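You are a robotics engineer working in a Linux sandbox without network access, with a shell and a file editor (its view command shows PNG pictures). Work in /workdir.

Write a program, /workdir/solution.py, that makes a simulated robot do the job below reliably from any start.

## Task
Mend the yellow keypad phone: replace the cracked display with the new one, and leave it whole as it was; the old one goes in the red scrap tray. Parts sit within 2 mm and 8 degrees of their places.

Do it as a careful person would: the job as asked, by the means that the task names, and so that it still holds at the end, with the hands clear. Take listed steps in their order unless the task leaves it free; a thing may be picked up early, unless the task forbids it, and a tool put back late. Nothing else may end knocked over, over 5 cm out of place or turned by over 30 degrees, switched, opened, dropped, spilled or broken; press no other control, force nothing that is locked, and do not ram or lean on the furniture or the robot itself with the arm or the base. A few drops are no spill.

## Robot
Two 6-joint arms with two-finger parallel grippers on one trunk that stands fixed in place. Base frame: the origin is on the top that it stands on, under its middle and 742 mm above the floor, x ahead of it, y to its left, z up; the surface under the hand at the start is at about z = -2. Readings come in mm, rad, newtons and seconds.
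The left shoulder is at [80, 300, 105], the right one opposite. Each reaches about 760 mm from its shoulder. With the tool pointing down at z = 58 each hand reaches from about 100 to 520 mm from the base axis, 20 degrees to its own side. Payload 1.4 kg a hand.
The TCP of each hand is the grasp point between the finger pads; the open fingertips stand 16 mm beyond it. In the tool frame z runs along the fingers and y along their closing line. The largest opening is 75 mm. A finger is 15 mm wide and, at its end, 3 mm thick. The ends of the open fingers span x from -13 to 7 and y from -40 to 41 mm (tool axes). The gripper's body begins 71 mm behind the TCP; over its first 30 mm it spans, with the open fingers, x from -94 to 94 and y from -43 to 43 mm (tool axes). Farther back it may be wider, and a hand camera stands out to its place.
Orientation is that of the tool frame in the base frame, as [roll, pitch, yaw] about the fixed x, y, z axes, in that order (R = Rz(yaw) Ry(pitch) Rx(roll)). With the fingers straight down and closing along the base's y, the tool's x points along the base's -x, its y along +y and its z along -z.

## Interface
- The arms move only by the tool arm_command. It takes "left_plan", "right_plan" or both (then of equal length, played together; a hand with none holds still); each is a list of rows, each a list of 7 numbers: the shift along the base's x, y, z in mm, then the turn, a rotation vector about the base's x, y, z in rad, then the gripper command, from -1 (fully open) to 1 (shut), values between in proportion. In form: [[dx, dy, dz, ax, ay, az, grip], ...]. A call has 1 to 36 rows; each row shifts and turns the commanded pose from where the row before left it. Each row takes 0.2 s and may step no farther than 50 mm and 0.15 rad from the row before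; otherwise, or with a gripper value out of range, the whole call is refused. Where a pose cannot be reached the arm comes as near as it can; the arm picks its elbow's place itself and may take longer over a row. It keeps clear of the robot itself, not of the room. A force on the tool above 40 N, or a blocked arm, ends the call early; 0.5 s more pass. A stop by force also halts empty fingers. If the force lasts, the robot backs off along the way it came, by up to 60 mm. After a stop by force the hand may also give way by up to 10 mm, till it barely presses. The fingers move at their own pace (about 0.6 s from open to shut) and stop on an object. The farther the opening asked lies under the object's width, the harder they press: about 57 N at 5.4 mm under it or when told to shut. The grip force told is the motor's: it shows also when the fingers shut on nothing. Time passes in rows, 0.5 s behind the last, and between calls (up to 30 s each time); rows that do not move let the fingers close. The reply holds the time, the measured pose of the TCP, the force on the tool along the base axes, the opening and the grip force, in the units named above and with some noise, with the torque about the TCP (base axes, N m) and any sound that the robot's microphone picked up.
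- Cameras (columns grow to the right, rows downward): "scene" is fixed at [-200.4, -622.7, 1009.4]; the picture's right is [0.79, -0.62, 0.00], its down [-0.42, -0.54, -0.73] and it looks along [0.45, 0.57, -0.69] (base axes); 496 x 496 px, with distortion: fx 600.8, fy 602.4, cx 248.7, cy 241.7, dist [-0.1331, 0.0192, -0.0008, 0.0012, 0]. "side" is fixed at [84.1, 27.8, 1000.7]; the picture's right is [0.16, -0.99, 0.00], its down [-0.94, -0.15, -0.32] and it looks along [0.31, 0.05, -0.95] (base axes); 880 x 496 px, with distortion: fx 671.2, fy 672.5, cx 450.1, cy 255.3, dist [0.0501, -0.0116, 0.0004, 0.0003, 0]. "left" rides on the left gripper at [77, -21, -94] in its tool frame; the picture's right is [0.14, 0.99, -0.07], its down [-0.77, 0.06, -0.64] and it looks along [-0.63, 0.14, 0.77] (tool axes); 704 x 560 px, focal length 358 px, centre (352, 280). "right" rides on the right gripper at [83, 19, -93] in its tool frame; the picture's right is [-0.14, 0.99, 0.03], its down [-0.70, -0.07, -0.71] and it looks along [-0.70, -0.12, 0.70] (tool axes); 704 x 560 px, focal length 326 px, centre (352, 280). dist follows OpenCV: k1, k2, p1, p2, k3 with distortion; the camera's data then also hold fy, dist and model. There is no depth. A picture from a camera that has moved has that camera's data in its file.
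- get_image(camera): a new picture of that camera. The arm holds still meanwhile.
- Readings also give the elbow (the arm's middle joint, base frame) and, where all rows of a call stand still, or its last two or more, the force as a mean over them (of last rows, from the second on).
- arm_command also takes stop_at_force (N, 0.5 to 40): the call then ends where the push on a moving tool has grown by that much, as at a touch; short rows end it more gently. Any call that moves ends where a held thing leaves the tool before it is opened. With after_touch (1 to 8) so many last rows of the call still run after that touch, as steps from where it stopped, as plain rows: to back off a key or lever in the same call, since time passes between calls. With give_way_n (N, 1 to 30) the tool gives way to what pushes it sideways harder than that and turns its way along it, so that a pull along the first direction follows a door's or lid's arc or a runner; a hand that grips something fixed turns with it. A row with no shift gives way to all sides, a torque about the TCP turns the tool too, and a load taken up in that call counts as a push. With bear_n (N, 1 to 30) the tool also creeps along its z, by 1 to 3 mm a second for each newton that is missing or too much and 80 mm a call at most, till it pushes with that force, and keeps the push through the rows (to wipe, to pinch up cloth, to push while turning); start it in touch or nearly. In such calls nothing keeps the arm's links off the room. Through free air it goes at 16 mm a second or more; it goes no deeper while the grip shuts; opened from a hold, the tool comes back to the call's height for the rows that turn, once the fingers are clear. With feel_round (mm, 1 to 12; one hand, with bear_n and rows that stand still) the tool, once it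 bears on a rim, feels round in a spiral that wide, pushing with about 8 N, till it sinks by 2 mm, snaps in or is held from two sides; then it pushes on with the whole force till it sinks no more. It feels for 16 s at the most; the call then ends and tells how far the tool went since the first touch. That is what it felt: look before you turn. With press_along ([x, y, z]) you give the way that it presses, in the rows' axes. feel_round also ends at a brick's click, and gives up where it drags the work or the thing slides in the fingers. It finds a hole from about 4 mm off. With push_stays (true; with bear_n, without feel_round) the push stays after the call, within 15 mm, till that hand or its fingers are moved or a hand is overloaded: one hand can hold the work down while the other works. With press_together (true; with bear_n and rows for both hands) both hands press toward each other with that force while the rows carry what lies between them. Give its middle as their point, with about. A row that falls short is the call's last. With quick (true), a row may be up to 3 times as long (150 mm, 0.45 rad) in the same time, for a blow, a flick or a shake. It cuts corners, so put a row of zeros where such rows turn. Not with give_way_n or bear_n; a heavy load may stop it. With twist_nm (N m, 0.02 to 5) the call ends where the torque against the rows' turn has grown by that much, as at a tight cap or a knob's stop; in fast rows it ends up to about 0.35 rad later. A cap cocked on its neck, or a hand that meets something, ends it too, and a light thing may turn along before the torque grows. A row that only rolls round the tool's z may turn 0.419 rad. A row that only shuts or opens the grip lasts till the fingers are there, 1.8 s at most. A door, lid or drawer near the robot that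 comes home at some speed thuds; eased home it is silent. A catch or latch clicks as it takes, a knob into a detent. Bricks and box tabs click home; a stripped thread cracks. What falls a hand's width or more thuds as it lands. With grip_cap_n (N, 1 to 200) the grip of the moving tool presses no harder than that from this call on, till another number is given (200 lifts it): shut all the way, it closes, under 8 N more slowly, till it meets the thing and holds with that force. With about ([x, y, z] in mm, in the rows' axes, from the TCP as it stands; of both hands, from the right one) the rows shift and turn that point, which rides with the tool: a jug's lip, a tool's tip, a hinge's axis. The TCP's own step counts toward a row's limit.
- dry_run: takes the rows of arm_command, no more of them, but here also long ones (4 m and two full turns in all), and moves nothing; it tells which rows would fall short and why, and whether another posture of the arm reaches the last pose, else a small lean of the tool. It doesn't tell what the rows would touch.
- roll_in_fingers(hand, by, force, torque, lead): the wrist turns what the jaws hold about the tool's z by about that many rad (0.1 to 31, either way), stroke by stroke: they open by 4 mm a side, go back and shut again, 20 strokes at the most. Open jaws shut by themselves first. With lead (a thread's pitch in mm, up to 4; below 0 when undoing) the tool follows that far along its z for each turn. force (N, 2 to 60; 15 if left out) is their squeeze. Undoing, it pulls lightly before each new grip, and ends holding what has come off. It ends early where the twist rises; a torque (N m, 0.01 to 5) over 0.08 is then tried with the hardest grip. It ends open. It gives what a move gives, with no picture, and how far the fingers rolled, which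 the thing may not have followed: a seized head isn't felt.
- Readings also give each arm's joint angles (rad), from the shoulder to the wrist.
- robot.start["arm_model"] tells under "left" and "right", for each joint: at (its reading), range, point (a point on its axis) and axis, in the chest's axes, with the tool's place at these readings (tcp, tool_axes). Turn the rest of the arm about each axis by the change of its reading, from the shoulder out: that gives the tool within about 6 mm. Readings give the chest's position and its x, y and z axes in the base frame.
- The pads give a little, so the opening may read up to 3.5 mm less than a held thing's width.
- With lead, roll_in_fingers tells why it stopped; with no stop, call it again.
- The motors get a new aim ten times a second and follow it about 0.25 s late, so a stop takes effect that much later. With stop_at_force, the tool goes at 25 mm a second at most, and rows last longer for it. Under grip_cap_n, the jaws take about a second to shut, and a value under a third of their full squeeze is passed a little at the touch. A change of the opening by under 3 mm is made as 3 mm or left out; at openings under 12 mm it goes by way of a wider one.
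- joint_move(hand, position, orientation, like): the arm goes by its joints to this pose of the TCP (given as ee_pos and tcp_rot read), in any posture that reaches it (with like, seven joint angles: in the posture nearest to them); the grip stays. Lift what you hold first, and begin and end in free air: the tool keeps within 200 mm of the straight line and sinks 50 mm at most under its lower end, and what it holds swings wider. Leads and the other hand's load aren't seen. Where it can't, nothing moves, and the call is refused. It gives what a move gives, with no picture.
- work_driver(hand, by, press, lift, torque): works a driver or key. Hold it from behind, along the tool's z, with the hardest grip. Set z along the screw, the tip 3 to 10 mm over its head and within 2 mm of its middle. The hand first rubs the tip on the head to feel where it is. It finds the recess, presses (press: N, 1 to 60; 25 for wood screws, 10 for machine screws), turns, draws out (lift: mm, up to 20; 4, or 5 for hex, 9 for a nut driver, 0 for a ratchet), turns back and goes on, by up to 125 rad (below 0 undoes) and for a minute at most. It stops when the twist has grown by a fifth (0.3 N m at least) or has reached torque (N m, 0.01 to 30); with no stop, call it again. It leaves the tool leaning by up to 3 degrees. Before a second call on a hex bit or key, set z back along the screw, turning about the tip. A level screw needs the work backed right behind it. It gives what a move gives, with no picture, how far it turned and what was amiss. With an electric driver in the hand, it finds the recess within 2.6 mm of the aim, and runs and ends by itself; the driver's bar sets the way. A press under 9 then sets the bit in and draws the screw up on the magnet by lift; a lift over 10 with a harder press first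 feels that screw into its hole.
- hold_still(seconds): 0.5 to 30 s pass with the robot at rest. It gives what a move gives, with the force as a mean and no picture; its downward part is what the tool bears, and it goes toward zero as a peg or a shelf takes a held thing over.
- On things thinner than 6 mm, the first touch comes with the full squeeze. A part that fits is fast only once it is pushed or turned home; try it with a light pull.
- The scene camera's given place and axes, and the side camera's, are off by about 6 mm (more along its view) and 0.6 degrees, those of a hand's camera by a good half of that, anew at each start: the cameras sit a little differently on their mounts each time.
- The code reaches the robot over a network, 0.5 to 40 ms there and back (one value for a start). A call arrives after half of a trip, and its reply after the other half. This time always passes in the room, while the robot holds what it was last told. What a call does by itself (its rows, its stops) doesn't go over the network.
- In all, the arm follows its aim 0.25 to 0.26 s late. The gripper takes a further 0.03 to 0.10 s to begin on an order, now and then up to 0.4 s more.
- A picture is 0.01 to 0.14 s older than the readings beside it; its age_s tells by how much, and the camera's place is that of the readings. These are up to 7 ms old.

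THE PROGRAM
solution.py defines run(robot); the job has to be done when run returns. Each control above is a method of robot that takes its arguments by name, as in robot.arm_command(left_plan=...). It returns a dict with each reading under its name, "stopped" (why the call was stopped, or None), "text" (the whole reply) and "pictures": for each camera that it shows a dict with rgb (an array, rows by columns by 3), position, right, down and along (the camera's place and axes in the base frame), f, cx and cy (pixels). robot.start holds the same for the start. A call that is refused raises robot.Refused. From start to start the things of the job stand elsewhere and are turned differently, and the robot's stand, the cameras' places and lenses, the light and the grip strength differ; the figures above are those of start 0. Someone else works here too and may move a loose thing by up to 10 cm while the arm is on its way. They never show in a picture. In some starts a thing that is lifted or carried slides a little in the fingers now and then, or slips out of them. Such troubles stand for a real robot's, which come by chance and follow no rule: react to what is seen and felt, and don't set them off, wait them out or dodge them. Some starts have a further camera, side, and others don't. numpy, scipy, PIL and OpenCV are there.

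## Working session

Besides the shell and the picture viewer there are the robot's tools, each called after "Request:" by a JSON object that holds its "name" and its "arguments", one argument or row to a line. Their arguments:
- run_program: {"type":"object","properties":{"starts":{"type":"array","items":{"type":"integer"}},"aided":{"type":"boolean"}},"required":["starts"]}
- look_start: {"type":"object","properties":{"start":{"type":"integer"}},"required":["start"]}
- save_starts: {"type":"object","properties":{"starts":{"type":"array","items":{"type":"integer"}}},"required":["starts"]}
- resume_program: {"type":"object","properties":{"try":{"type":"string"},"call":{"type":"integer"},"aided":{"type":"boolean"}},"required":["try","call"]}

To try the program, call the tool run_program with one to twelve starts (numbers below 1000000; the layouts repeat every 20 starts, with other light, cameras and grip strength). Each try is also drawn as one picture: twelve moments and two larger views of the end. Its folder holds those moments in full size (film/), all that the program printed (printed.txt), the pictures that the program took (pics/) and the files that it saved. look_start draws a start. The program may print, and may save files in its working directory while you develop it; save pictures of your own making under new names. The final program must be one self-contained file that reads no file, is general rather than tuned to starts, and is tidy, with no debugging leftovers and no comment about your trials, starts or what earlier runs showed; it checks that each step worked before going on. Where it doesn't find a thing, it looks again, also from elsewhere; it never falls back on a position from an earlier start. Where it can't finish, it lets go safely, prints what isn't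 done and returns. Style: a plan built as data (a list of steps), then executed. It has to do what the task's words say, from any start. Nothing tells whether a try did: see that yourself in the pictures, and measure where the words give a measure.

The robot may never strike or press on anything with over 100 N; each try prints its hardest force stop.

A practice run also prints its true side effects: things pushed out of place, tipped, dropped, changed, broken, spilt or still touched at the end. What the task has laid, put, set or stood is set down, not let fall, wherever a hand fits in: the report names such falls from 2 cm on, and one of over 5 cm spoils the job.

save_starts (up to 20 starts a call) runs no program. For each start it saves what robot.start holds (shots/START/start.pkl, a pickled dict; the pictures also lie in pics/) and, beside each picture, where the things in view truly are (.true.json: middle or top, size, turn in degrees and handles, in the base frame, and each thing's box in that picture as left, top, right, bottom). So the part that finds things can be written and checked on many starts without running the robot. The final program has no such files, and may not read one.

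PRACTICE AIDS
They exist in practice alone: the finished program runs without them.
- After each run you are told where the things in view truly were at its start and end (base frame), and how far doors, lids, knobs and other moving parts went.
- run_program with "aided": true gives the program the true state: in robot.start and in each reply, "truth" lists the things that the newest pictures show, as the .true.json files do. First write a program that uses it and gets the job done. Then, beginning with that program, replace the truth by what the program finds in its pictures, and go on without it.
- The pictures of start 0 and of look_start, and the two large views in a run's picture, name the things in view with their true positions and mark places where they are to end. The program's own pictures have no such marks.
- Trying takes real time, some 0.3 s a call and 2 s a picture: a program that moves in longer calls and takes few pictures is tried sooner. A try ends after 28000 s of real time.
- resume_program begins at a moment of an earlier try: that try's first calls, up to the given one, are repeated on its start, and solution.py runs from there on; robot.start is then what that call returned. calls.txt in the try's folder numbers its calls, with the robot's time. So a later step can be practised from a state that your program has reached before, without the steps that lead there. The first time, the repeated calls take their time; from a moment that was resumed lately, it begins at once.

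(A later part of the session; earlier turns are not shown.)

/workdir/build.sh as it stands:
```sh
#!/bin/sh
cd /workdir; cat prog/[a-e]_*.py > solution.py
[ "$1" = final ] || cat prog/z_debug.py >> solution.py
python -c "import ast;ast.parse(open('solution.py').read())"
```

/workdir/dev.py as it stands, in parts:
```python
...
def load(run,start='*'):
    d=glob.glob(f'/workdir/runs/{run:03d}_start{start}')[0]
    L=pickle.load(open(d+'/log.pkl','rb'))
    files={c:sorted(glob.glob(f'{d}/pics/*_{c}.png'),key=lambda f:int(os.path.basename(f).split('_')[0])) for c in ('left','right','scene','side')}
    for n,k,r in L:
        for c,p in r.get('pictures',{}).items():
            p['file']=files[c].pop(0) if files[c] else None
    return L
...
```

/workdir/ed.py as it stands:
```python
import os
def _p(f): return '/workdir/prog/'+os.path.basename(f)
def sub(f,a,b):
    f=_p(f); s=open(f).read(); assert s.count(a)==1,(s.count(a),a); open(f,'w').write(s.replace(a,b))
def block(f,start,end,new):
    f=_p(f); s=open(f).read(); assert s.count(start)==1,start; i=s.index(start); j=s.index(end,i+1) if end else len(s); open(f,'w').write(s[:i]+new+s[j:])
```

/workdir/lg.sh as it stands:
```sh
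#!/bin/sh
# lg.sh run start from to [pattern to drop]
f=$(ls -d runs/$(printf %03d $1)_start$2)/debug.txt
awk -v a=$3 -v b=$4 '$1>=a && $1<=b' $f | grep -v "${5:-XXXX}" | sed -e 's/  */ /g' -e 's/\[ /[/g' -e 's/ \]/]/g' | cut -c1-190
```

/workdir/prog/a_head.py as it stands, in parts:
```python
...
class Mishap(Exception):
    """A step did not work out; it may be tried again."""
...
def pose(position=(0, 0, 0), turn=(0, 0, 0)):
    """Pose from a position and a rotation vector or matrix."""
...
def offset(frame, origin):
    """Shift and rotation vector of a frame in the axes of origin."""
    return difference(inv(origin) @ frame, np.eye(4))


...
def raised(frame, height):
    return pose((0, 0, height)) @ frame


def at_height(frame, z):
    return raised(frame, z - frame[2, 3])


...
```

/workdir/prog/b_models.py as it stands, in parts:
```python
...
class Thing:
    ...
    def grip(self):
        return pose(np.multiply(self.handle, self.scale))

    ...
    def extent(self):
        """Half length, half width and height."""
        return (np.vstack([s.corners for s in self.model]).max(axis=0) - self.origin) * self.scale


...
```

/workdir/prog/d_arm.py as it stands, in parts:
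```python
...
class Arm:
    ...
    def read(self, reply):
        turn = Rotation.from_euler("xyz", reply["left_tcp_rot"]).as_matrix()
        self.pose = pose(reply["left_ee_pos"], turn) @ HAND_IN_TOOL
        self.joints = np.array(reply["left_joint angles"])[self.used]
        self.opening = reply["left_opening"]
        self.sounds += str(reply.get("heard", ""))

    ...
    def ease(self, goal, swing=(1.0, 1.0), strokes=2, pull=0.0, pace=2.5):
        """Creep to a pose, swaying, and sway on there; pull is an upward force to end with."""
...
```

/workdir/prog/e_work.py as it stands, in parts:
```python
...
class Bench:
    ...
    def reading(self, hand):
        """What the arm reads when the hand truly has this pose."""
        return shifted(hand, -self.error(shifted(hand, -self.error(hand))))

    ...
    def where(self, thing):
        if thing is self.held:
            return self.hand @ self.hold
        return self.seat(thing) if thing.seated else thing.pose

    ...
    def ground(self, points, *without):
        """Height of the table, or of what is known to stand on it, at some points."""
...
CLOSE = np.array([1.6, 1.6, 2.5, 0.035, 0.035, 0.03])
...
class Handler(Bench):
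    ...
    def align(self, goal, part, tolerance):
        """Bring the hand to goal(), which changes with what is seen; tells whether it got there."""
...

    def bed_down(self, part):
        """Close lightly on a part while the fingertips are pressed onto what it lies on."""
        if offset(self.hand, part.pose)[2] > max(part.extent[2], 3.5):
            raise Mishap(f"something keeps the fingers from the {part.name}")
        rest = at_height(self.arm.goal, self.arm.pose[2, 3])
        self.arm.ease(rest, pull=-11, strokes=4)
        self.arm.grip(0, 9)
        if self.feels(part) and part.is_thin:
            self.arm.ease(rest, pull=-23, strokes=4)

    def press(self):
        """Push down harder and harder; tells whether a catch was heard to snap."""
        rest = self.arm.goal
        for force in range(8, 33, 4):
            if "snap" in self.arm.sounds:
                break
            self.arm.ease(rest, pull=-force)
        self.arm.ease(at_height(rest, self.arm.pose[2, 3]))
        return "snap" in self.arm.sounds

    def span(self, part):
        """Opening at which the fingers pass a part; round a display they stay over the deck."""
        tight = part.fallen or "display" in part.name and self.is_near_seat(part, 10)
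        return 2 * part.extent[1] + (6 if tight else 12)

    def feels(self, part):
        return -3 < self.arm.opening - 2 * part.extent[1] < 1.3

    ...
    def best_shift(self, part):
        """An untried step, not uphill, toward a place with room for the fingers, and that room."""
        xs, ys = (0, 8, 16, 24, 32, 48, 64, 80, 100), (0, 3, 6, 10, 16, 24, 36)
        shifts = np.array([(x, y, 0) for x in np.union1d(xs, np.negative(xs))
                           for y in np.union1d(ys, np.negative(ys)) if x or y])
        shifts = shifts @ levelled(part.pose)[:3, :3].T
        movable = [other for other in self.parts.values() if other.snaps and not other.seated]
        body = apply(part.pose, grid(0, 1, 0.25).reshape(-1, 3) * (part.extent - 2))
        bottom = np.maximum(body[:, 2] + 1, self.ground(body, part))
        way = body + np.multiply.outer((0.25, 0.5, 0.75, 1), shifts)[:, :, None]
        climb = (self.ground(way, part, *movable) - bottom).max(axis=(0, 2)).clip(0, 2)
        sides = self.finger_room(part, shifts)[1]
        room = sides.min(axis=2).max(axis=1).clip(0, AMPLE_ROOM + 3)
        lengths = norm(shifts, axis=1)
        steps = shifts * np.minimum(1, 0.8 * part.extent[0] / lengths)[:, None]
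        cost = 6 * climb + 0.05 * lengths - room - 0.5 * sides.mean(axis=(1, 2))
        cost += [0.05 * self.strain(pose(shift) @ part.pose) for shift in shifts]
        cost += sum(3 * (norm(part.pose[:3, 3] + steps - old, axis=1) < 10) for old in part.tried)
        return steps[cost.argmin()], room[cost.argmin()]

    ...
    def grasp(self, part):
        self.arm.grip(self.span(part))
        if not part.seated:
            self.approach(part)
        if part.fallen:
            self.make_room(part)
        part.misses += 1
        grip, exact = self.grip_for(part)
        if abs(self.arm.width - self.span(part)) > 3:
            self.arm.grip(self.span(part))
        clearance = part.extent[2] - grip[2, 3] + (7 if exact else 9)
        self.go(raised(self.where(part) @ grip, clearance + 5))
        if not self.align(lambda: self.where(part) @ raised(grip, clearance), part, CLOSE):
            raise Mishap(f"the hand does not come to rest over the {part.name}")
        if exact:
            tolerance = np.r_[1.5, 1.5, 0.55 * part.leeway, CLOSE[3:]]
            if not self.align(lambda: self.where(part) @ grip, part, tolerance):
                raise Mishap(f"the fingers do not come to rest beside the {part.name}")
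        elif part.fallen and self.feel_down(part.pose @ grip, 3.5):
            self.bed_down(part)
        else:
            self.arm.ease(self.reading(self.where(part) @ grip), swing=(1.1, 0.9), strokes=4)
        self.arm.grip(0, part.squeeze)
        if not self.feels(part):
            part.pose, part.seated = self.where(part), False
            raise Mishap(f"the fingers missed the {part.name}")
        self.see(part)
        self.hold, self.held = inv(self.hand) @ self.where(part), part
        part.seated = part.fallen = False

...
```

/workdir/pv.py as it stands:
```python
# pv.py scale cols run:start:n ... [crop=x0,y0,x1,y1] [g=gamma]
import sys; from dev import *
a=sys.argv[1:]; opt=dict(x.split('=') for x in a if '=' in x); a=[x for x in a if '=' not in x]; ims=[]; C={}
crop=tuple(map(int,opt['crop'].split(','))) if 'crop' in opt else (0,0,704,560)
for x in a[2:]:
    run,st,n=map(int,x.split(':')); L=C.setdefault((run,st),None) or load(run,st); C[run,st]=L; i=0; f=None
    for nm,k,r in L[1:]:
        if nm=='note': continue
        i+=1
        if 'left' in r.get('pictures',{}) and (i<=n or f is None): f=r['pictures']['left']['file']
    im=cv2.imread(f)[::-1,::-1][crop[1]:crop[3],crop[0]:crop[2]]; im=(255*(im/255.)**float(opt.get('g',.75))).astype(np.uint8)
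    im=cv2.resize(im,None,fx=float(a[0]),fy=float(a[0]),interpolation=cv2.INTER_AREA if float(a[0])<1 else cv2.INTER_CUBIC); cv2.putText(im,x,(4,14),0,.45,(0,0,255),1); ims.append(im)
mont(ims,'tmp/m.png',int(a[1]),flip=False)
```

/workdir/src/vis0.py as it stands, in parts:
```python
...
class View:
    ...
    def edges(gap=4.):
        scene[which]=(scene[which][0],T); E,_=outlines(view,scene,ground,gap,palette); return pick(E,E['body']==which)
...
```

```bash
cd /workdir && cat > tmp/cl.py <<'E'
def calls(run,st,a,b):
    L=load(run,st); i=0
    for n,k,r in L[1:]:
        if n=='note': continue
        i+=1
        if a<=i<=b and 'left_ee_pos' in r: print(i,{a:b for a,b in k.items() if a!='left_plan'},len(k.get('left_plan',[])),r['left_ee_pos'],r['left_tcp_rot'],r['left_contact_force'],r['left_opening'],r['left_grip_force'],(r['stopped'] or '')[30:90])
E
python - <<'E'
exec(open('tmp/base.py').read()); exec(open('tmp/cl.py').read())
calls(49,13,500,507); print(); calls(40,12,146,151) if glob.glob('runs/040_start12') else 0
E
ls runs | tail -22; python pv.py 0.8 2 49:13:501 49:13:511
```

```text
500 {} 33 [230.2, 113.5, 31.8] [-2.986, -0.006, -2.967] [1.9, -0.3, -0.2] 44.1 0.1 
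502 {} 27 [230.8, 112.7, 21.8] [-2.981, -0.005, -2.971] [-1.2, 0.7, 1.4] 44.1 0.1 
503 {} 9 [231.1, 112.8, 21.8] [-2.988, -0.005, -2.971] [0.5, 0.3, 0.8] 44.1 0.4 
504 {} 11 [231.5, 114.2, 20.4] [-2.995, 0.0, -2.965] [-0.3, -1.4, 8.6] 43.7 0.1 
505 {'grip_cap_n': 9} 1 [229.1, 122.0, 20.3] [-3.033, -0.002, -2.969] [0.4, 0.2, -0.4] 8.7 0.1 the force on the tool passed its limit at 113 N (the reading
506 {} 7 [228.2, 122.6, 20.8] [-3.04, -0.003, -2.976] [1.5, -0.3, 0.6] 0.0 44.2 
507 {} 15 [228.3, 124.2, 37.3] [-3.046, -0.002, -2.981] [0.5, -0.1, -0.4] 0.0 44.7 

146 {} 7 [348.9, 277.2, 10.4] [-3.086, 0.269, 3.119] [-0.5, -1.1, 3.6] 45.1 0.1 
147 {'grip_cap_n': 200} 1 [349.0, 277.6, 10.1] [-3.086, 0.269, 3.119] [-2.4, -0.7, 1.4] 41.0 0.4 
148 {'grip_cap_n': 200} 1 [348.9, 277.4, 10.1] [-3.087, 0.269, 3.119] [-1.5, 0.1, 1.0] 39.1 6.5 
150 {} 8 [353.9, 276.6, 17.0] [-3.086, 0.284, 3.116] [-0.7, 0.1, 1.5] 38.2 0.1 the force on the tool passed its limit at 40 N (the readings
151 {'grip_cap_n': 200} 1 [353.9, 276.7, 16.9] [-3.086, 0.284, 3.117] [0.2, 0.4, 1.1] 45.1 0.2 
034_start4
034_start9
035_start1
035_start9
036_start1
036_start6
037_start12
037_start13
037_start3
037_start5
038_start13
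039_start5
040_start12
041_start12
042_start13
043_start13
044_start12
045_start12
046_start12
047_start13
048_start13
049_start13
```

View /workdir/tmp/m.png

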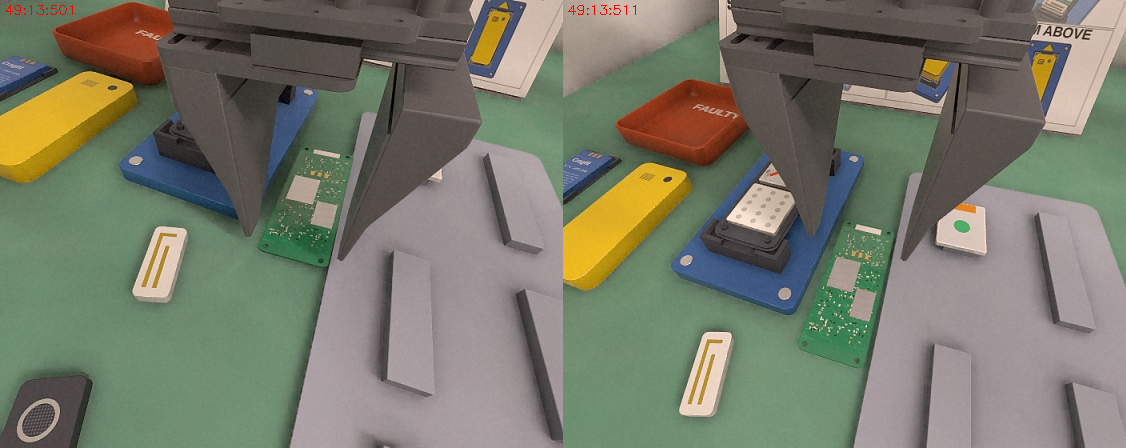

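```bash
cd /workdir && ls -t exp | head; tail -n 40 exp/e5.py exp/e6.py | cut -c1-220; for r in 040_start12 041_start12 045_start12 046_start12; do echo == $r; cat runs/$r/printed.txt | cut -c1-150 | head -40; done
```

```text
e7.py
e6.py
common.py
e5.py
e4.py
e3.py
e2.py
e1.py
==> exp/e5.py <==
def run(robot):
    j, _ = restore(robot); a = j.arm; b = j.parts['board']; W = 2 * b.extent[1]
    j.ribs.sort(key=lambda r: distance(r.pose, j.hand)); rib = j.ribs[0].pose
    j.set_down(pose((352, 282, j.jig.pose[2, 3]), j.jig.pose[:3, :3]))
    for lean, press, mode, sway in [(0, 2, 22, 1), (0, 2, 22, 0), (0, 2, 6, 0), (0, 2, 'pos', 0), (0, 10, 22, 0), (0, 10, 'pos', 0), (0, 10, 57, 0), (-12, 4, 22, 0), (-12, 4, 'pos', 0), (12, 4, 22, 0), (12, 4, 'pos', 0),
        a.grip(W + 6); G = pose(turn=(0, np.radians(lean), 0))
        try:
            j.travel(b.pose @ raised(G, 14)); j.align(lambda: b.pose @ raised(G, 10), b, EXACT); j.lower(b.pose @ G); a.ease(a.goal, pull=-press)
            if mode == 'pos': a.grip(W + 2); a.grip(W - 1.3)
            else: a.grip(0, mode)
            w0 = a.opening; j.see(b); o = _deg(offset(j.hand, b.pose)); hand0 = j.hand; top = raised(a.pose, 7); a.goal = a.pose; ok = 'lift'
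            try:
                (a.ease(top, pace=3) if sway else a.travel(top, pace=1.5)); ok = 'sway' if j.feels(b) else ok
                a.ease(top, strokes=6); j.held = b; j.hold = inv(hand0) @ b.pose; P0 = b.pose; seen = j.track(j.look(), b); up = j.where(b)[2, 3] - P0[2, 3]; j.held = None; b.pose = P0; ok = 'HOLDS' if j.feels(b) and see
            except Mishap: pass
            _say('CYCLE', lean, press, mode, sway, round(w0 - W, 1), o, ok)
            if ok == 'HOLDS': a.ease(raised(top, -7))
            a.grip(W + 6); j.rise(10)
        except Mishap as e: _say('CYCLE', lean, press, mode, e); j.recover()

==> exp/e6.py <==
def run(robot):
    j, _ = restore(robot); a = j.arm; b = j.parts['board']; W = 2 * b.extent[1]
    V = [(0, 0, 14, 'one'), (0, 0, 24, 'one'), (0, 0, 14, 'two'), (0, 0, 24, 'two'), (0, -2, 14, 'one'), (0, 2, 14, 'one'), (0, 0, 24, 'relax'), (0, 0, 24, 'sway'),
         (2, 0, 24, 'two'), (-2, 0, 24, 'two'), (2, 0, 24, 'relax'), (-2, 0, 24, 'relax'), (0, -4, 24, 'two'), (0, 5, 24, 'two'), (0, 0, 8, 'two'), (0, 0, 8, 'one')]
    for roll, pitch, press, mode in V:
        a.grip(W + 6); G = pose(turn=np.radians((roll, pitch, 0))); x = ''
        try:
            j.travel(b.pose @ raised(G, 14)); j.align(lambda: b.pose @ raised(G, 10), b, CLOSE); j.lower(b.pose @ G); rest = at_height(a.goal, a.pose[2, 3])
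            if mode == 'two': a.grip(0, 4); x = a.opening
            a.ease(rest, pull=-press, strokes=4)
            if mode in ('relax', 'sway'): a.grip(0, 22); a.grip(0, 3 if mode == 'relax' else 22); a.ease(rest, pull=-press, strokes=4)
            f = robot.log[-1][2]['left_contact_force']; a.grip(0, 22)
            w0 = a.opening; j.see(b); o = _deg(offset(j.hand, b.pose)); hand0 = j.hand; top = raised(a.pose, 12); a.goal = a.pose; ok = 'lift'
            try:
                a.ease(top, pace=3); ok = 'sway' if j.feels(b) else ok
                a.ease(top, strokes=6); ok = 'HOLDS' if j.feels(b) else ok
            except Mishap: pass
            if ok == 'HOLDS':
                j.held = b; j.hold = inv(hand0) @ b.pose; P0 = b.pose; j.track(j.look(), b); ok += str(_deg(offset(inv(j.hold), pose()))[2:5]); j.held = None; b.pose = P0
            _say('CYCLE', roll, pitch, press, mode, x, f, o[2:5], ok)
            if 'HOLDS' in ok: a.ease(raised(top, -12))
            a.grip(W + 6); j.rise(10)
        except Mishap as e: _say('CYCLE', roll, press, e); j.recover()
== 040_start12
== 041_start12
== 045_start12
^^^^^^^^^^^^^^^^^^^^^^^^^^^^^^^^^^^^^^^^^^^^^^
  File "solution.py", line 703, in ease
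    self.play([*np.repeat(swayed, 2, axis=0), aims[-1]])
    ~~~~~~~~~^^^^^^^^^^^^^^^^^^^^^^^^^^^^^^^^^^^^^^^^^^^
  File "solution.py", line 674, in play
    self.send(rows[first:first + 36], **options)
    ~~~~~~~~~^^^^^^^^^^^^^^^^^^^^^^^^^^^^^^^^^^^
  File "solution.py", line 681, in send
    raise Mishap(f"the arm stopped ({reply['stopped']})")
<run_path>.Mishap: the arm stopped (stopped in row 14 (left hand): the arm was blocked (forearm on something outside); the commanded pose is now the m

== 046_start12
```

```bash
cd /workdir && for r in 040_start12 041_start12 044_start12 046_start12 047_start13; do echo == $r; grep CYCLE runs/$r/debug.txt | sed -e 's/  */ /g' | cut -c1-130 | head -20; done
```

```text
== 040_start12
 22 545 CYCLE 0 2 22 1 -0.6 [ 1.03 0.1 -0.25 -0.01 -0.41 0.31] lift
 39 582 CYCLE 0 2 22 0 -0.9 [ 1.44 0.1 -0.25 -0. -0.53 -0.02] lift
 54 612 CYCLE 0 2 6 0 -0.4 [-0.17 0.09 -0.31 0.23 -0.29 0.06] lift
 69 640 CYCLE 0 2 pos 0 -0.4 [ 1.65 0.11 -0.27 0.15 -0.65 0.01] lift
 85 673 CYCLE 0 10 22 0 -0.9 [ 0.68 0.1 -0.53 0.6 -0.77 0.24] HOLDS
104 711 CYCLE 0 10 pos 0 -0.4 [ 1.39 0.11 -0.56 0.54 -0.52 -0.01] HOLDS
119 741 CYCLE 0 10 57 0 -1.1 [ 0.86 0.11 -0.56 0.51 -0.44 -0.07] HOLDS
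135 775 CYCLE -12 4 22 0 -0.9 [ -0.15 0.1 1.1 0.27 -12.34 -0. ] lift
150 803 CYCLE -12 4 pos 0 -0.4 [ -0.56 0.08 1.07 0.32 -12.19 -0.14] lift
166 838 CYCLE 12 4 22 0 -0.9 [ 2.1 0.08 0.78 0.15 11.16 0.13] lift
187 887 CYCLE 12 4 pos 0 -0.4 [ 1.74 0.07 0.79 0.08 11.12 0.19] lift
214 961 CYCLE -30 4 12 0 -0.6 [ -2.28 0.15 3.09 0.71 -29.57 0.24] lift
== 041_start12
 23 546 CYCLE 0 10 [-0.59 0.63 -0.49] HOLDS[-0.66 0.41 -0.95]
 40 582 CYCLE 0 16 [-0.48 0.61 -0.85] HOLDS[-0.6 0.48 -1.41]
 57 618 CYCLE 1 16 [-0.5 0.79 -0.54] HOLDS[-0.62 0.55 -1.06]
 76 659 CYCLE -1 16 [-0.5 0.52 -0.64] HOLDS[-0.58 0.36 -1.15]
 93 695 CYCLE 2 22 [-0.48 0.94 -0.73] HOLDS[-0.6 0.67 -1.25]
106 722 CYCLE -2 22 [-0.36 0.04 -0.3 ] lift
127 768 CYCLE 0 14 [ 0.1 0.53 -2.46] [-1.5 -1.06 2.44] -> 1.77 [-0.43 0.92 -0.5 ] HOLDS[-0.55 0.69 -1. ]
148 818 CYCLE 1.5 14 [ 0.01 -0.02 -2.67] [ 0.09 -0.33 2.72] -> 1.86 [-0.41 0.97 -0.64] HOLDS[-0.49 0.74 -1.08]
167 859 CYCLE -1.5 14 [ 0.56 0.58 -2.38] [-0.5 -2.13 2.63] -> 1.63 [-0.52 0.85 -0.43] HOLDS[-0.61 0.58 -0.92]
186 902 CYCLE 3 14 [-0.41 -1.23 -2.86] [-0.62 -0.3 2.51] -> 1.80 [-0.54 0.71 -0.36] HOLDS[-0.63 0.49 -0.78]
205 944 CYCLE -3 14 [ 0.67 0.79 -2.27] [ 0.47 -2.86 3.37] -> 1.61 [-0.62 0.83 -0.18] HOLDS[-0.68 0.58 -0.61]
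218 979 CYCLE drag (-30, 0, 0) 2 [-28.01 -0.18 -0.11 0.08 -0.69 -0.22] [-10.15 1.04 1.26 0. 0. -0.18]
228 1005 CYCLE drag (0, 20, 0) 2 [ 0.69 19.26 -0.7 -0.13 -0.34 -0.06] [-1.13 6.06 0.39 0. 0. 0.03]
238 1032 CYCLE drag (30, 0, 0) 6 [24.92 -0.19 -0.79 0.03 0.63 -0.11] [15.49 -0.41 0.14 0. 0. -0.08]
248 1058 CYCLE drag (0, -20, 0) 6 [ 0.58 -18.18 -0.31 0.43 -0.65 -0.14] [-0.26 -9.84 -0.23 0. 0. 0.11]
== 044_start12
== 046_start12
 16 733 CYCLE 0 0 14 one [-2.8, 1.4, 10.3] [-0.64 0.28 -0.43] HOLDS[-0.55 0.2 -0.29]
 34 775 CYCLE 0 0 24 one [-2.5, 0.5, 19.1] [-0.65 0.4 -0.52] HOLDS[-0.59 0.3 -0.46]
 52 814 CYCLE 0 0 14 two 39.1 [-3.0, 1.5, 10.9] [-0.73 0.34 0.17] HOLDS[-0.65 0.31 0.34]
 70 853 CYCLE 0 0 24 two 39.1 [-2.7, 4.3, 19.6] [-0.76 0.5 0.31] HOLDS[-0.75 0.38 0.23]
 89 900 CYCLE 0 -2 14 one [-2.9, -1.2, 12.0] [-3.39 0.07 -2.75] HOLDS[-3.42 -0.03 -2.8 ]
107 941 CYCLE 0 2 14 one [-1.3, 0.2, 10.4] [-2.87 0.28 1.23] HOLDS[-2.92 0.19 1.15]
128 989 CYCLE 0 0 24 relax [-3.6, 3.9, 19.1] [-0.7 0.39 0.11] HOLDS[-0.68 0.28 0.05]
148 1031 CYCLE 0 0 24 sway [-3.5, 3.8, 19.8] [-0.74 0.59 0.28] HOLDS[-0.69 0.44 0.14]
167 1076 CYCLE 2 0 24 two 39.1 [-2.2, 2.5, 19.7] [-2.61 1.23 -0.63] HOLDS[-2.65 1.23 -0.66]
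188 1126 CYCLE -2 0 24 two 39.1 [-2.4, -2.0, 20.0] [-2.92 -0.78 -1.31] HOLDS[-2.92 -0.81 -1.3 ]
211 1186 CYCLE 2 0 24 relax [-1.6, 5.1, 19.8] [ 6.14 6.77 -0.48] lift
247 1284 CYCLE -2 0 24 relax [-2.9, 1.0, 20.6] [-3.2 -0.13 -0.88] HOLDS[-3.23 -0.15 -0.9 ]
266 1328 CYCLE 0 -4 24 two 39.1 [-1.9, 2.9, 19.6] [-0.27 0.52 -3.47] HOLDS[-0.17 0.38 -3.64]
293 1403 CYCLE 0 5 24 two 39.1 [-3.1, 0.5, 20.2] [-2.63 0.02 4.41] HOLDS[-2.68 -0.02 4.39]
312 1454 CYCLE 0 0 8 two 0.0 [0.0, -0.3, 4.9] [0.72 1.4 0.52] lift
328 1496 CYCLE 0 0 8 one [-1.4, 0.1, 8.1] [0.84 1.53 0.3 ] lift
== 047_start13
```

```bash
cd /workdir && python - <<'E'
from ed import *
f='prog/e_work.py'
block(f,'    def bed_down(self, part):','    def press(self):','''    def pinch(self, part, squeeze):
        """Close on a part; if the fingers miss it, they do not go on far."""
        self.arm.grip(2 * part.extent[1] - 3.5 - squeeze / 8, squeeze)
        if not self.feels(part):
            part.pose, part.seated = self.where(part), False
            raise Mishap(f"the fingers missed the {part.name}")

    def bed_down(self, part):
        """Close lightly on a thin part, and press the fingertips down along its edges."""
        self.pinch(part, 6)
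        self.arm.ease(at_height(self.arm.goal, self.arm.pose[2, 3] - 1), strokes=4)
        self.arm.ease(at_height(self.arm.goal, self.arm.pose[2, 3]), pull=-20, strokes=4)

''')
sub(f,'''            self.bed_down(part)
        else:
            self.arm.ease(self.reading(self.where(part) @ grip), swing=(1.1, 0.9), strokes=4)
        self.arm.grip(0, part.squeeze)
        if not self.feels(part):
            part.pose, part.seated = self.where(part), False
            raise Mishap(f"the fingers missed the {part.name}")
''','''            if offset(self.hand, part.pose)[2] > max(part.extent[2], 3.5):
                raise Mishap(f"something keeps the fingers from the {part.name}")
            if part.is_thin:
                self.bed_down(part)
        else:
            self.arm.ease(self.reading(self.where(part) @ grip), swing=(1.1, 0.9), strokes=4)
        self.pinch(part, part.squeeze)
''')
sub(f,'''        movable = [other for other in self.parts.values() if other.snaps and not other.seated]
''','')
sub(f,'self.ground(way, part, *movable)','self.ground(way, part)')
E
sed -n '/def pinch/,/def press/p' prog/e_work.py; ./build.sh
```

```text
    def pinch(self, part, squeeze):
        """Close on a part; if the fingers miss it, they do not go on far."""
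        self.arm.grip(2 * part.extent[1] - 3.5 - squeeze / 8, squeeze)
        if not self.feels(part):
            part.pose, part.seated = self.where(part), False
            raise Mishap(f"the fingers missed the {part.name}")

    def bed_down(self, part):
        """Close lightly on a thin part, and press the fingertips down along its edges."""
        self.pinch(part, 6)
        self.arm.ease(at_height(self.arm.goal, self.arm.pose[2, 3] - 1), strokes=4)
        self.arm.ease(at_height(self.arm.goal, self.arm.pose[2, 3]), pull=-20, strokes=4)

    def press(self):
```

Request:
{"name": "run_program", "arguments": {
  "starts": [23]
}}

```text
start 23: the program ran to its end; ended at 1219 s after 575 calls; force stops 0; side effects: none; picture: runs/050_start23/film.png
truly, at the start (base frame, mm): new display middle [428.0, -78.0, 13.0], turned -105.0 degrees; keypad phone front middle [383.0, 86.0, 29.0], turned -96.0 degrees; yellow phone cover middle [383.0, 86.0, 34.0], turned -96.0 degrees; red scrap tray top [488.0, 190.0, 4.0], turned 78.0 degrees; large shield middle [403.0, -291.0, 12.0], turned -96.0 degrees; small shield middle [408.0, -238.0, 12.0], turned -96.0 degrees; front camera middle [459.0, -293.0, 13.0], turned -96.0 degrees; sim reader middle [342.0, -283.0, 13.0], turned -96.0 degrees; phone earpiece middle [454.0, -342.0, 13.0], turned -96.0 degrees; small main board middle [395.0, -366.0, 12.0], turned -96.0 degrees; blue parts mat middle [349.0, -307.0, 5.0], turned -96.0 degrees; headphone jack middle [464.0, -246.0, 13.0], turned -96.0 degrees; memory card reader middle [347.0, -234.0, 13.0], turned -96.0 degrees; rear camera middle [450.0, -390.0, 13.0], turned -96.0 degrees; vibration motor middle [290.0, -278.0, 13.0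], turned -96.0 degrees; small phone frame middle [282.0, -357.0, 13.0], turned -96.0 degrees
truly, at the end (base frame, mm): new display middle [404.0, 84.0, 28.0], turned -96.0 degrees; keypad phone front middle [383.0, 86.0, 29.0], turned -96.0 degrees; yellow phone cover middle [383.0, 86.0, 34.0], turned -96.0 degrees; cracked display middle [495.0, 187.0, 6.0], turned -105.0 degrees; red scrap tray top [488.0, 190.0, 4.0], turned 78.0 degrees; large shield middle [403.0, -291.0, 12.0], turned -96.0 degrees; small shield middle [408.0, -238.0, 12.0], turned -96.0 degrees; front camera middle [459.0, -293.0, 13.0], turned -96.0 degrees; sim reader middle [342.0, -283.0, 13.0], turned -96.0 degrees; phone earpiece middle [454.0, -342.0, 13.0], turned -96.0 degrees; small main board middle [395.0, -366.0, 12.0], turned -96.0 degrees; blue parts mat middle [349.0, -307.0, 5.0], turned -96.0 degrees; headphone jack middle [464.0, -246.0, 13.0], turned -96.0 degrees; memory card reader middle [347.0, -234.0, 13.0], turned -96.0 degrees; rear camera middle [450.0, -390.0, 13.0], turned -96.0 degrees; vibration motor middle [290.0, -278.0, 13.0], turned -96.0 degrees
lay_in new display: the hand does not come to rest over the new display
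The phone is mended and the cracked display lies in the tray.
```

```bash
cd /workdir && grep -n "==\|MISHAP\|misfit\|place \|unsnap" runs/050_start23/debug.txt | sed -e 's/  */ /g' | cut -d: -f2- | cut -c1-130; n=$(grep MISHAP runs/050_start23/debug.txt | head -1 | awk '{print $1}'); ./lg.sh 50 23 $((n-40)) $((n+25)) | cut -c1-130
```

```text
 1 0 == calibrate
 10 8 == measure
 33 47 == survey
 45 76 == park cover
 85 136 unsnap cover 26 [-2.7, 2.3, -17.8] [-0.1, -0.1, -0.04] pop
 89 143 place table [-30. 110.]
101 175 == park antenna
122 209 unsnap antenna 11 [0.5, -0.2, -7.6] [-0.07, 0.03, 0.03] pop
125 212 place table [-110. 0.]
136 239 == park speaker
159 290 unsnap speaker 6 [-0.1, 0.0, -4.2] [-0.14, -0.11, 0.0] pop
162 293 place table [-120. 70.]
173 322 == park cradle
197 364 unsnap cradle 11 [2.6, -2.8, -4.7] [0.07, 0.04, -0.04] pop
200 366 place table [-120. 180.]
211 399 == park board
223 421 place rib [-115. -129.]
233 445 == scrap cracked display
263 506 == lay_in new display
311 645 !! MISHAP the hand does not come to rest over the new display 
314 652 == lay_in new display
327 673 place table [-170. 60.]
388 820 misfit new display free [-0.23 -0.27 -0.01 0. 0. 0.05]
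388 820 == mount board
418 887 misfit board held [-0.32 0.32 0.11 -0.18 0.23 0.07]
421 891 misfit board free [-0.3 0.31 0. 0. 0. 0.07]
421 891 == snap_on cradle
451 961 misfit cradle held [ 0.38 -0.24 1.4 0.07 -0.03 0.05]
461 980 misfit cradle free [ 0.35 -0.16 0.02 0. 0. 0.26]
461 980 == snap_on speaker
484 1020 misfit speaker held [ 0.2 -0.12 1.27 -0.24 0.96 0.25]
491 1033 misfit speaker free [-0.1 -0.17 0. 0. 0. 0.21]
491 1033 == snap_on antenna
520 1094 misfit antenna held [-0.01 0.07 1.76 -0.01 -0.39 -0.12]
528 1108 misfit antenna free [-0.11 -0.09 0.01 0. 0. 0.35]
528 1108 == snap_on cover
564 1199 misfit cover held [ 0.12 0.31 1.31 -0.08 -0.31 0.23]
573 1215 misfit cover free [-0.03 -0.06 -0.01 0. 0. 0.07]
277 546 settle [1.66 -0.22 0.58 -0.09 0.04 0.03] sag [0.69 -19.15 14.93 -10.88 2.83 2.07]
278 546 see [1.0] hand-part [2.47 3.13 13.78 -0.09 -20.61 0.06]
283 564 settle [-0.2 -0.55 -0.97 0.07 0.01 0.22] sag [-0.05 -12.02 5.07 -5.81 0.68 1.1]
284 564 see [1.0] hand-part [-0.68 -1.69 11.9 0.09 -20.6 0.07]
292 592 settle [-1.42 0.83 -0.06 0.1 0.12 -0.15] sag [-0.28 -22.81 27.03 -17.74 2.2 1.31]
293 592 see [1.0] hand-part [-1.76 -0.38 12.52 0.04 -20.49 -0.13]
298 610 settle [0.29 -0.69 1.5 -0.19 -0.23 0.02] sag [0.77 -22.25 27.97 -16.98 2.88 3.12]
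299 610 see [1.0] hand-part [1.2 1.02 14.8 -0.13 -20.9 0.03]
307 638 settle [-1.72 2.24 -1.8 0.36 0.3 0.06] sag [2.12 -24.01 21.21 -13.51 3.14 1.15]
308 638 see [1.0] hand-part [-2.4 0.81 10.66 0.31 -20.25 0.2]
310 645 settle [-0.79 1.41 0.93 0.11 0.18 -0.06] sag [1.34 -21.1 24.51 -12.28 3.94 1.24]
311 645 see [1.0] hand-part [-0.71 1.8 14.14 0.04 -20.43 -0.1]
311 645 !! MISHAP the hand does not come to rest over the new display 
311 645 recover
313 648 grip 54.9 54.9
314 652 == lay_in new display
314 652 hover new display
314 652 grasp new display
315 652 grip 46.5 46.9
315 652 approach new display
316 654 travel [424. -84. 52.] 22 [-1.46 -3.19 0.59 -0.26 -0.18 -0.31]
317 656 travel [386. -74. 52.] 13 [0.62 -2.11 0.56 0.05 -0.16 -0.28]
319 657 travel [425. -83. 52.] 22 [2.28 2.53 0.58 0.3 -0.16 0.18]
320 659 travel [425. -83. 33.] 22 [0.11 3.2 0.21 0.57 0.08 0.15]
321 663 settle [0.47 -0.19 2.04 -0.07 -0.14 -0.08] sag [1.43 -20.77 28.44 -14.82 3.73 2.32]
322 663 see [1.0] hand-part [-0.24 0.66 14.88 -0.09 -20.78 -0.3]
324 670 grip 28.8 34.1
325 670 see [0.99] hand-part [1.46 -0.07 -4.45 -0.36 -20.68 -0.3]
325 670 lift new display
327 673 see [0.98] hold [1.49 -0.06 -4.47 -0.25 -20.63 -0.31]
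327 673 place table [-170. 60.]
328 678 travel [427. -85. 43.] 22 [1.99 -1.07 -2.44 0.12 0.04 0.04]
329 684 travel [204. 159. 43.] 22 [-0.04 1.11 -4.59 0.01 -0.5 0.15]
330 684 set_down
331 686 travel [204. 160. 43.] 22 [-0.57 0.95 -4.35 -0.13 -0.51 -0.16]
332 687 travel [219. 158. 43.] 22 [-2.11 2.5 -7.16 0.01 0.43 0.39]
333 689 travel [219. 158. 15.] 22 [-2.83 2.2 -6.37 0.07 0.48 0.18]
```

View /workdir/runs/050_start23/film.png

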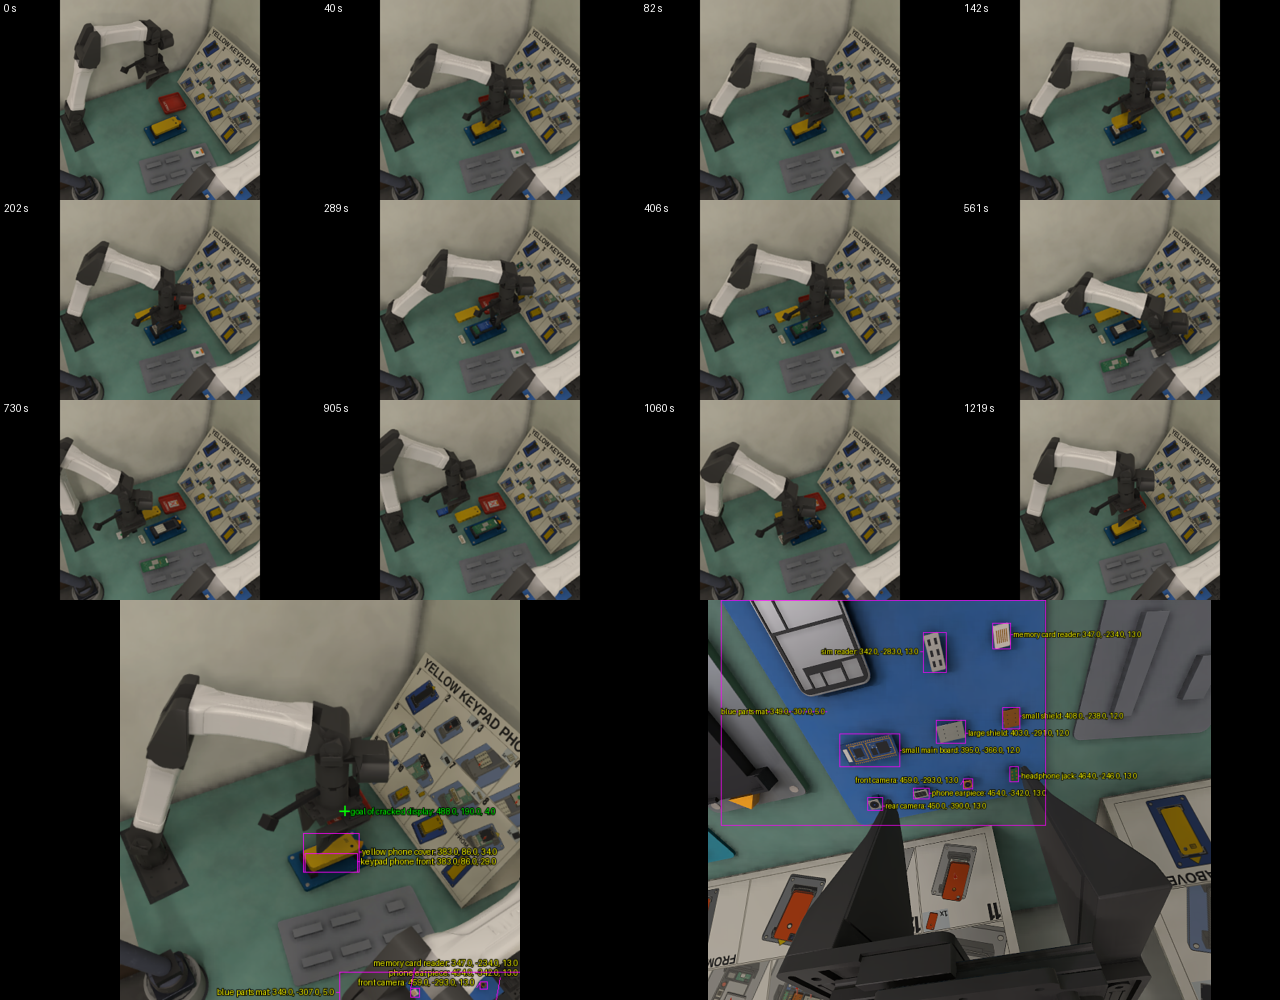

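```bash
cd /workdir && python - <<'E'
from ed import *
f='prog/e_work.py'
sub(f,'''        if not self.align(lambda: self.where(part) @ raised(grip, clearance), part, CLOSE):
''','''        tolerance = CLOSE * (self.span(part) - 2 * part.extent[1]) / 6
        if not self.align(lambda: self.where(part) @ raised(grip, clearance), part, tolerance):
''')
E
./build.sh
cat > sm.sh <<'E'
#!/bin/sh
# sm.sh run: mishaps of all starts of a run
for d in runs/$(printf %03d $1)_start*; do echo "-- $d $(grep scale $d/debug.txt | tail -1 | awk '{print $4}')"; grep "MISHAP\|Error\| search\| drag" $d/debug.txt | sed -e 's/  */ /g' -e 's/\[ /[/g' -e 's/ \]/]/g' -e 's/(stopped in row.*hand): //' -e 's/; the commanded.*//' -e 's/!! MISHAP//' | cut -c1-120 | head -${2:-14}; done
E
chmod +x sm.sh
```

```text
(no output)
```

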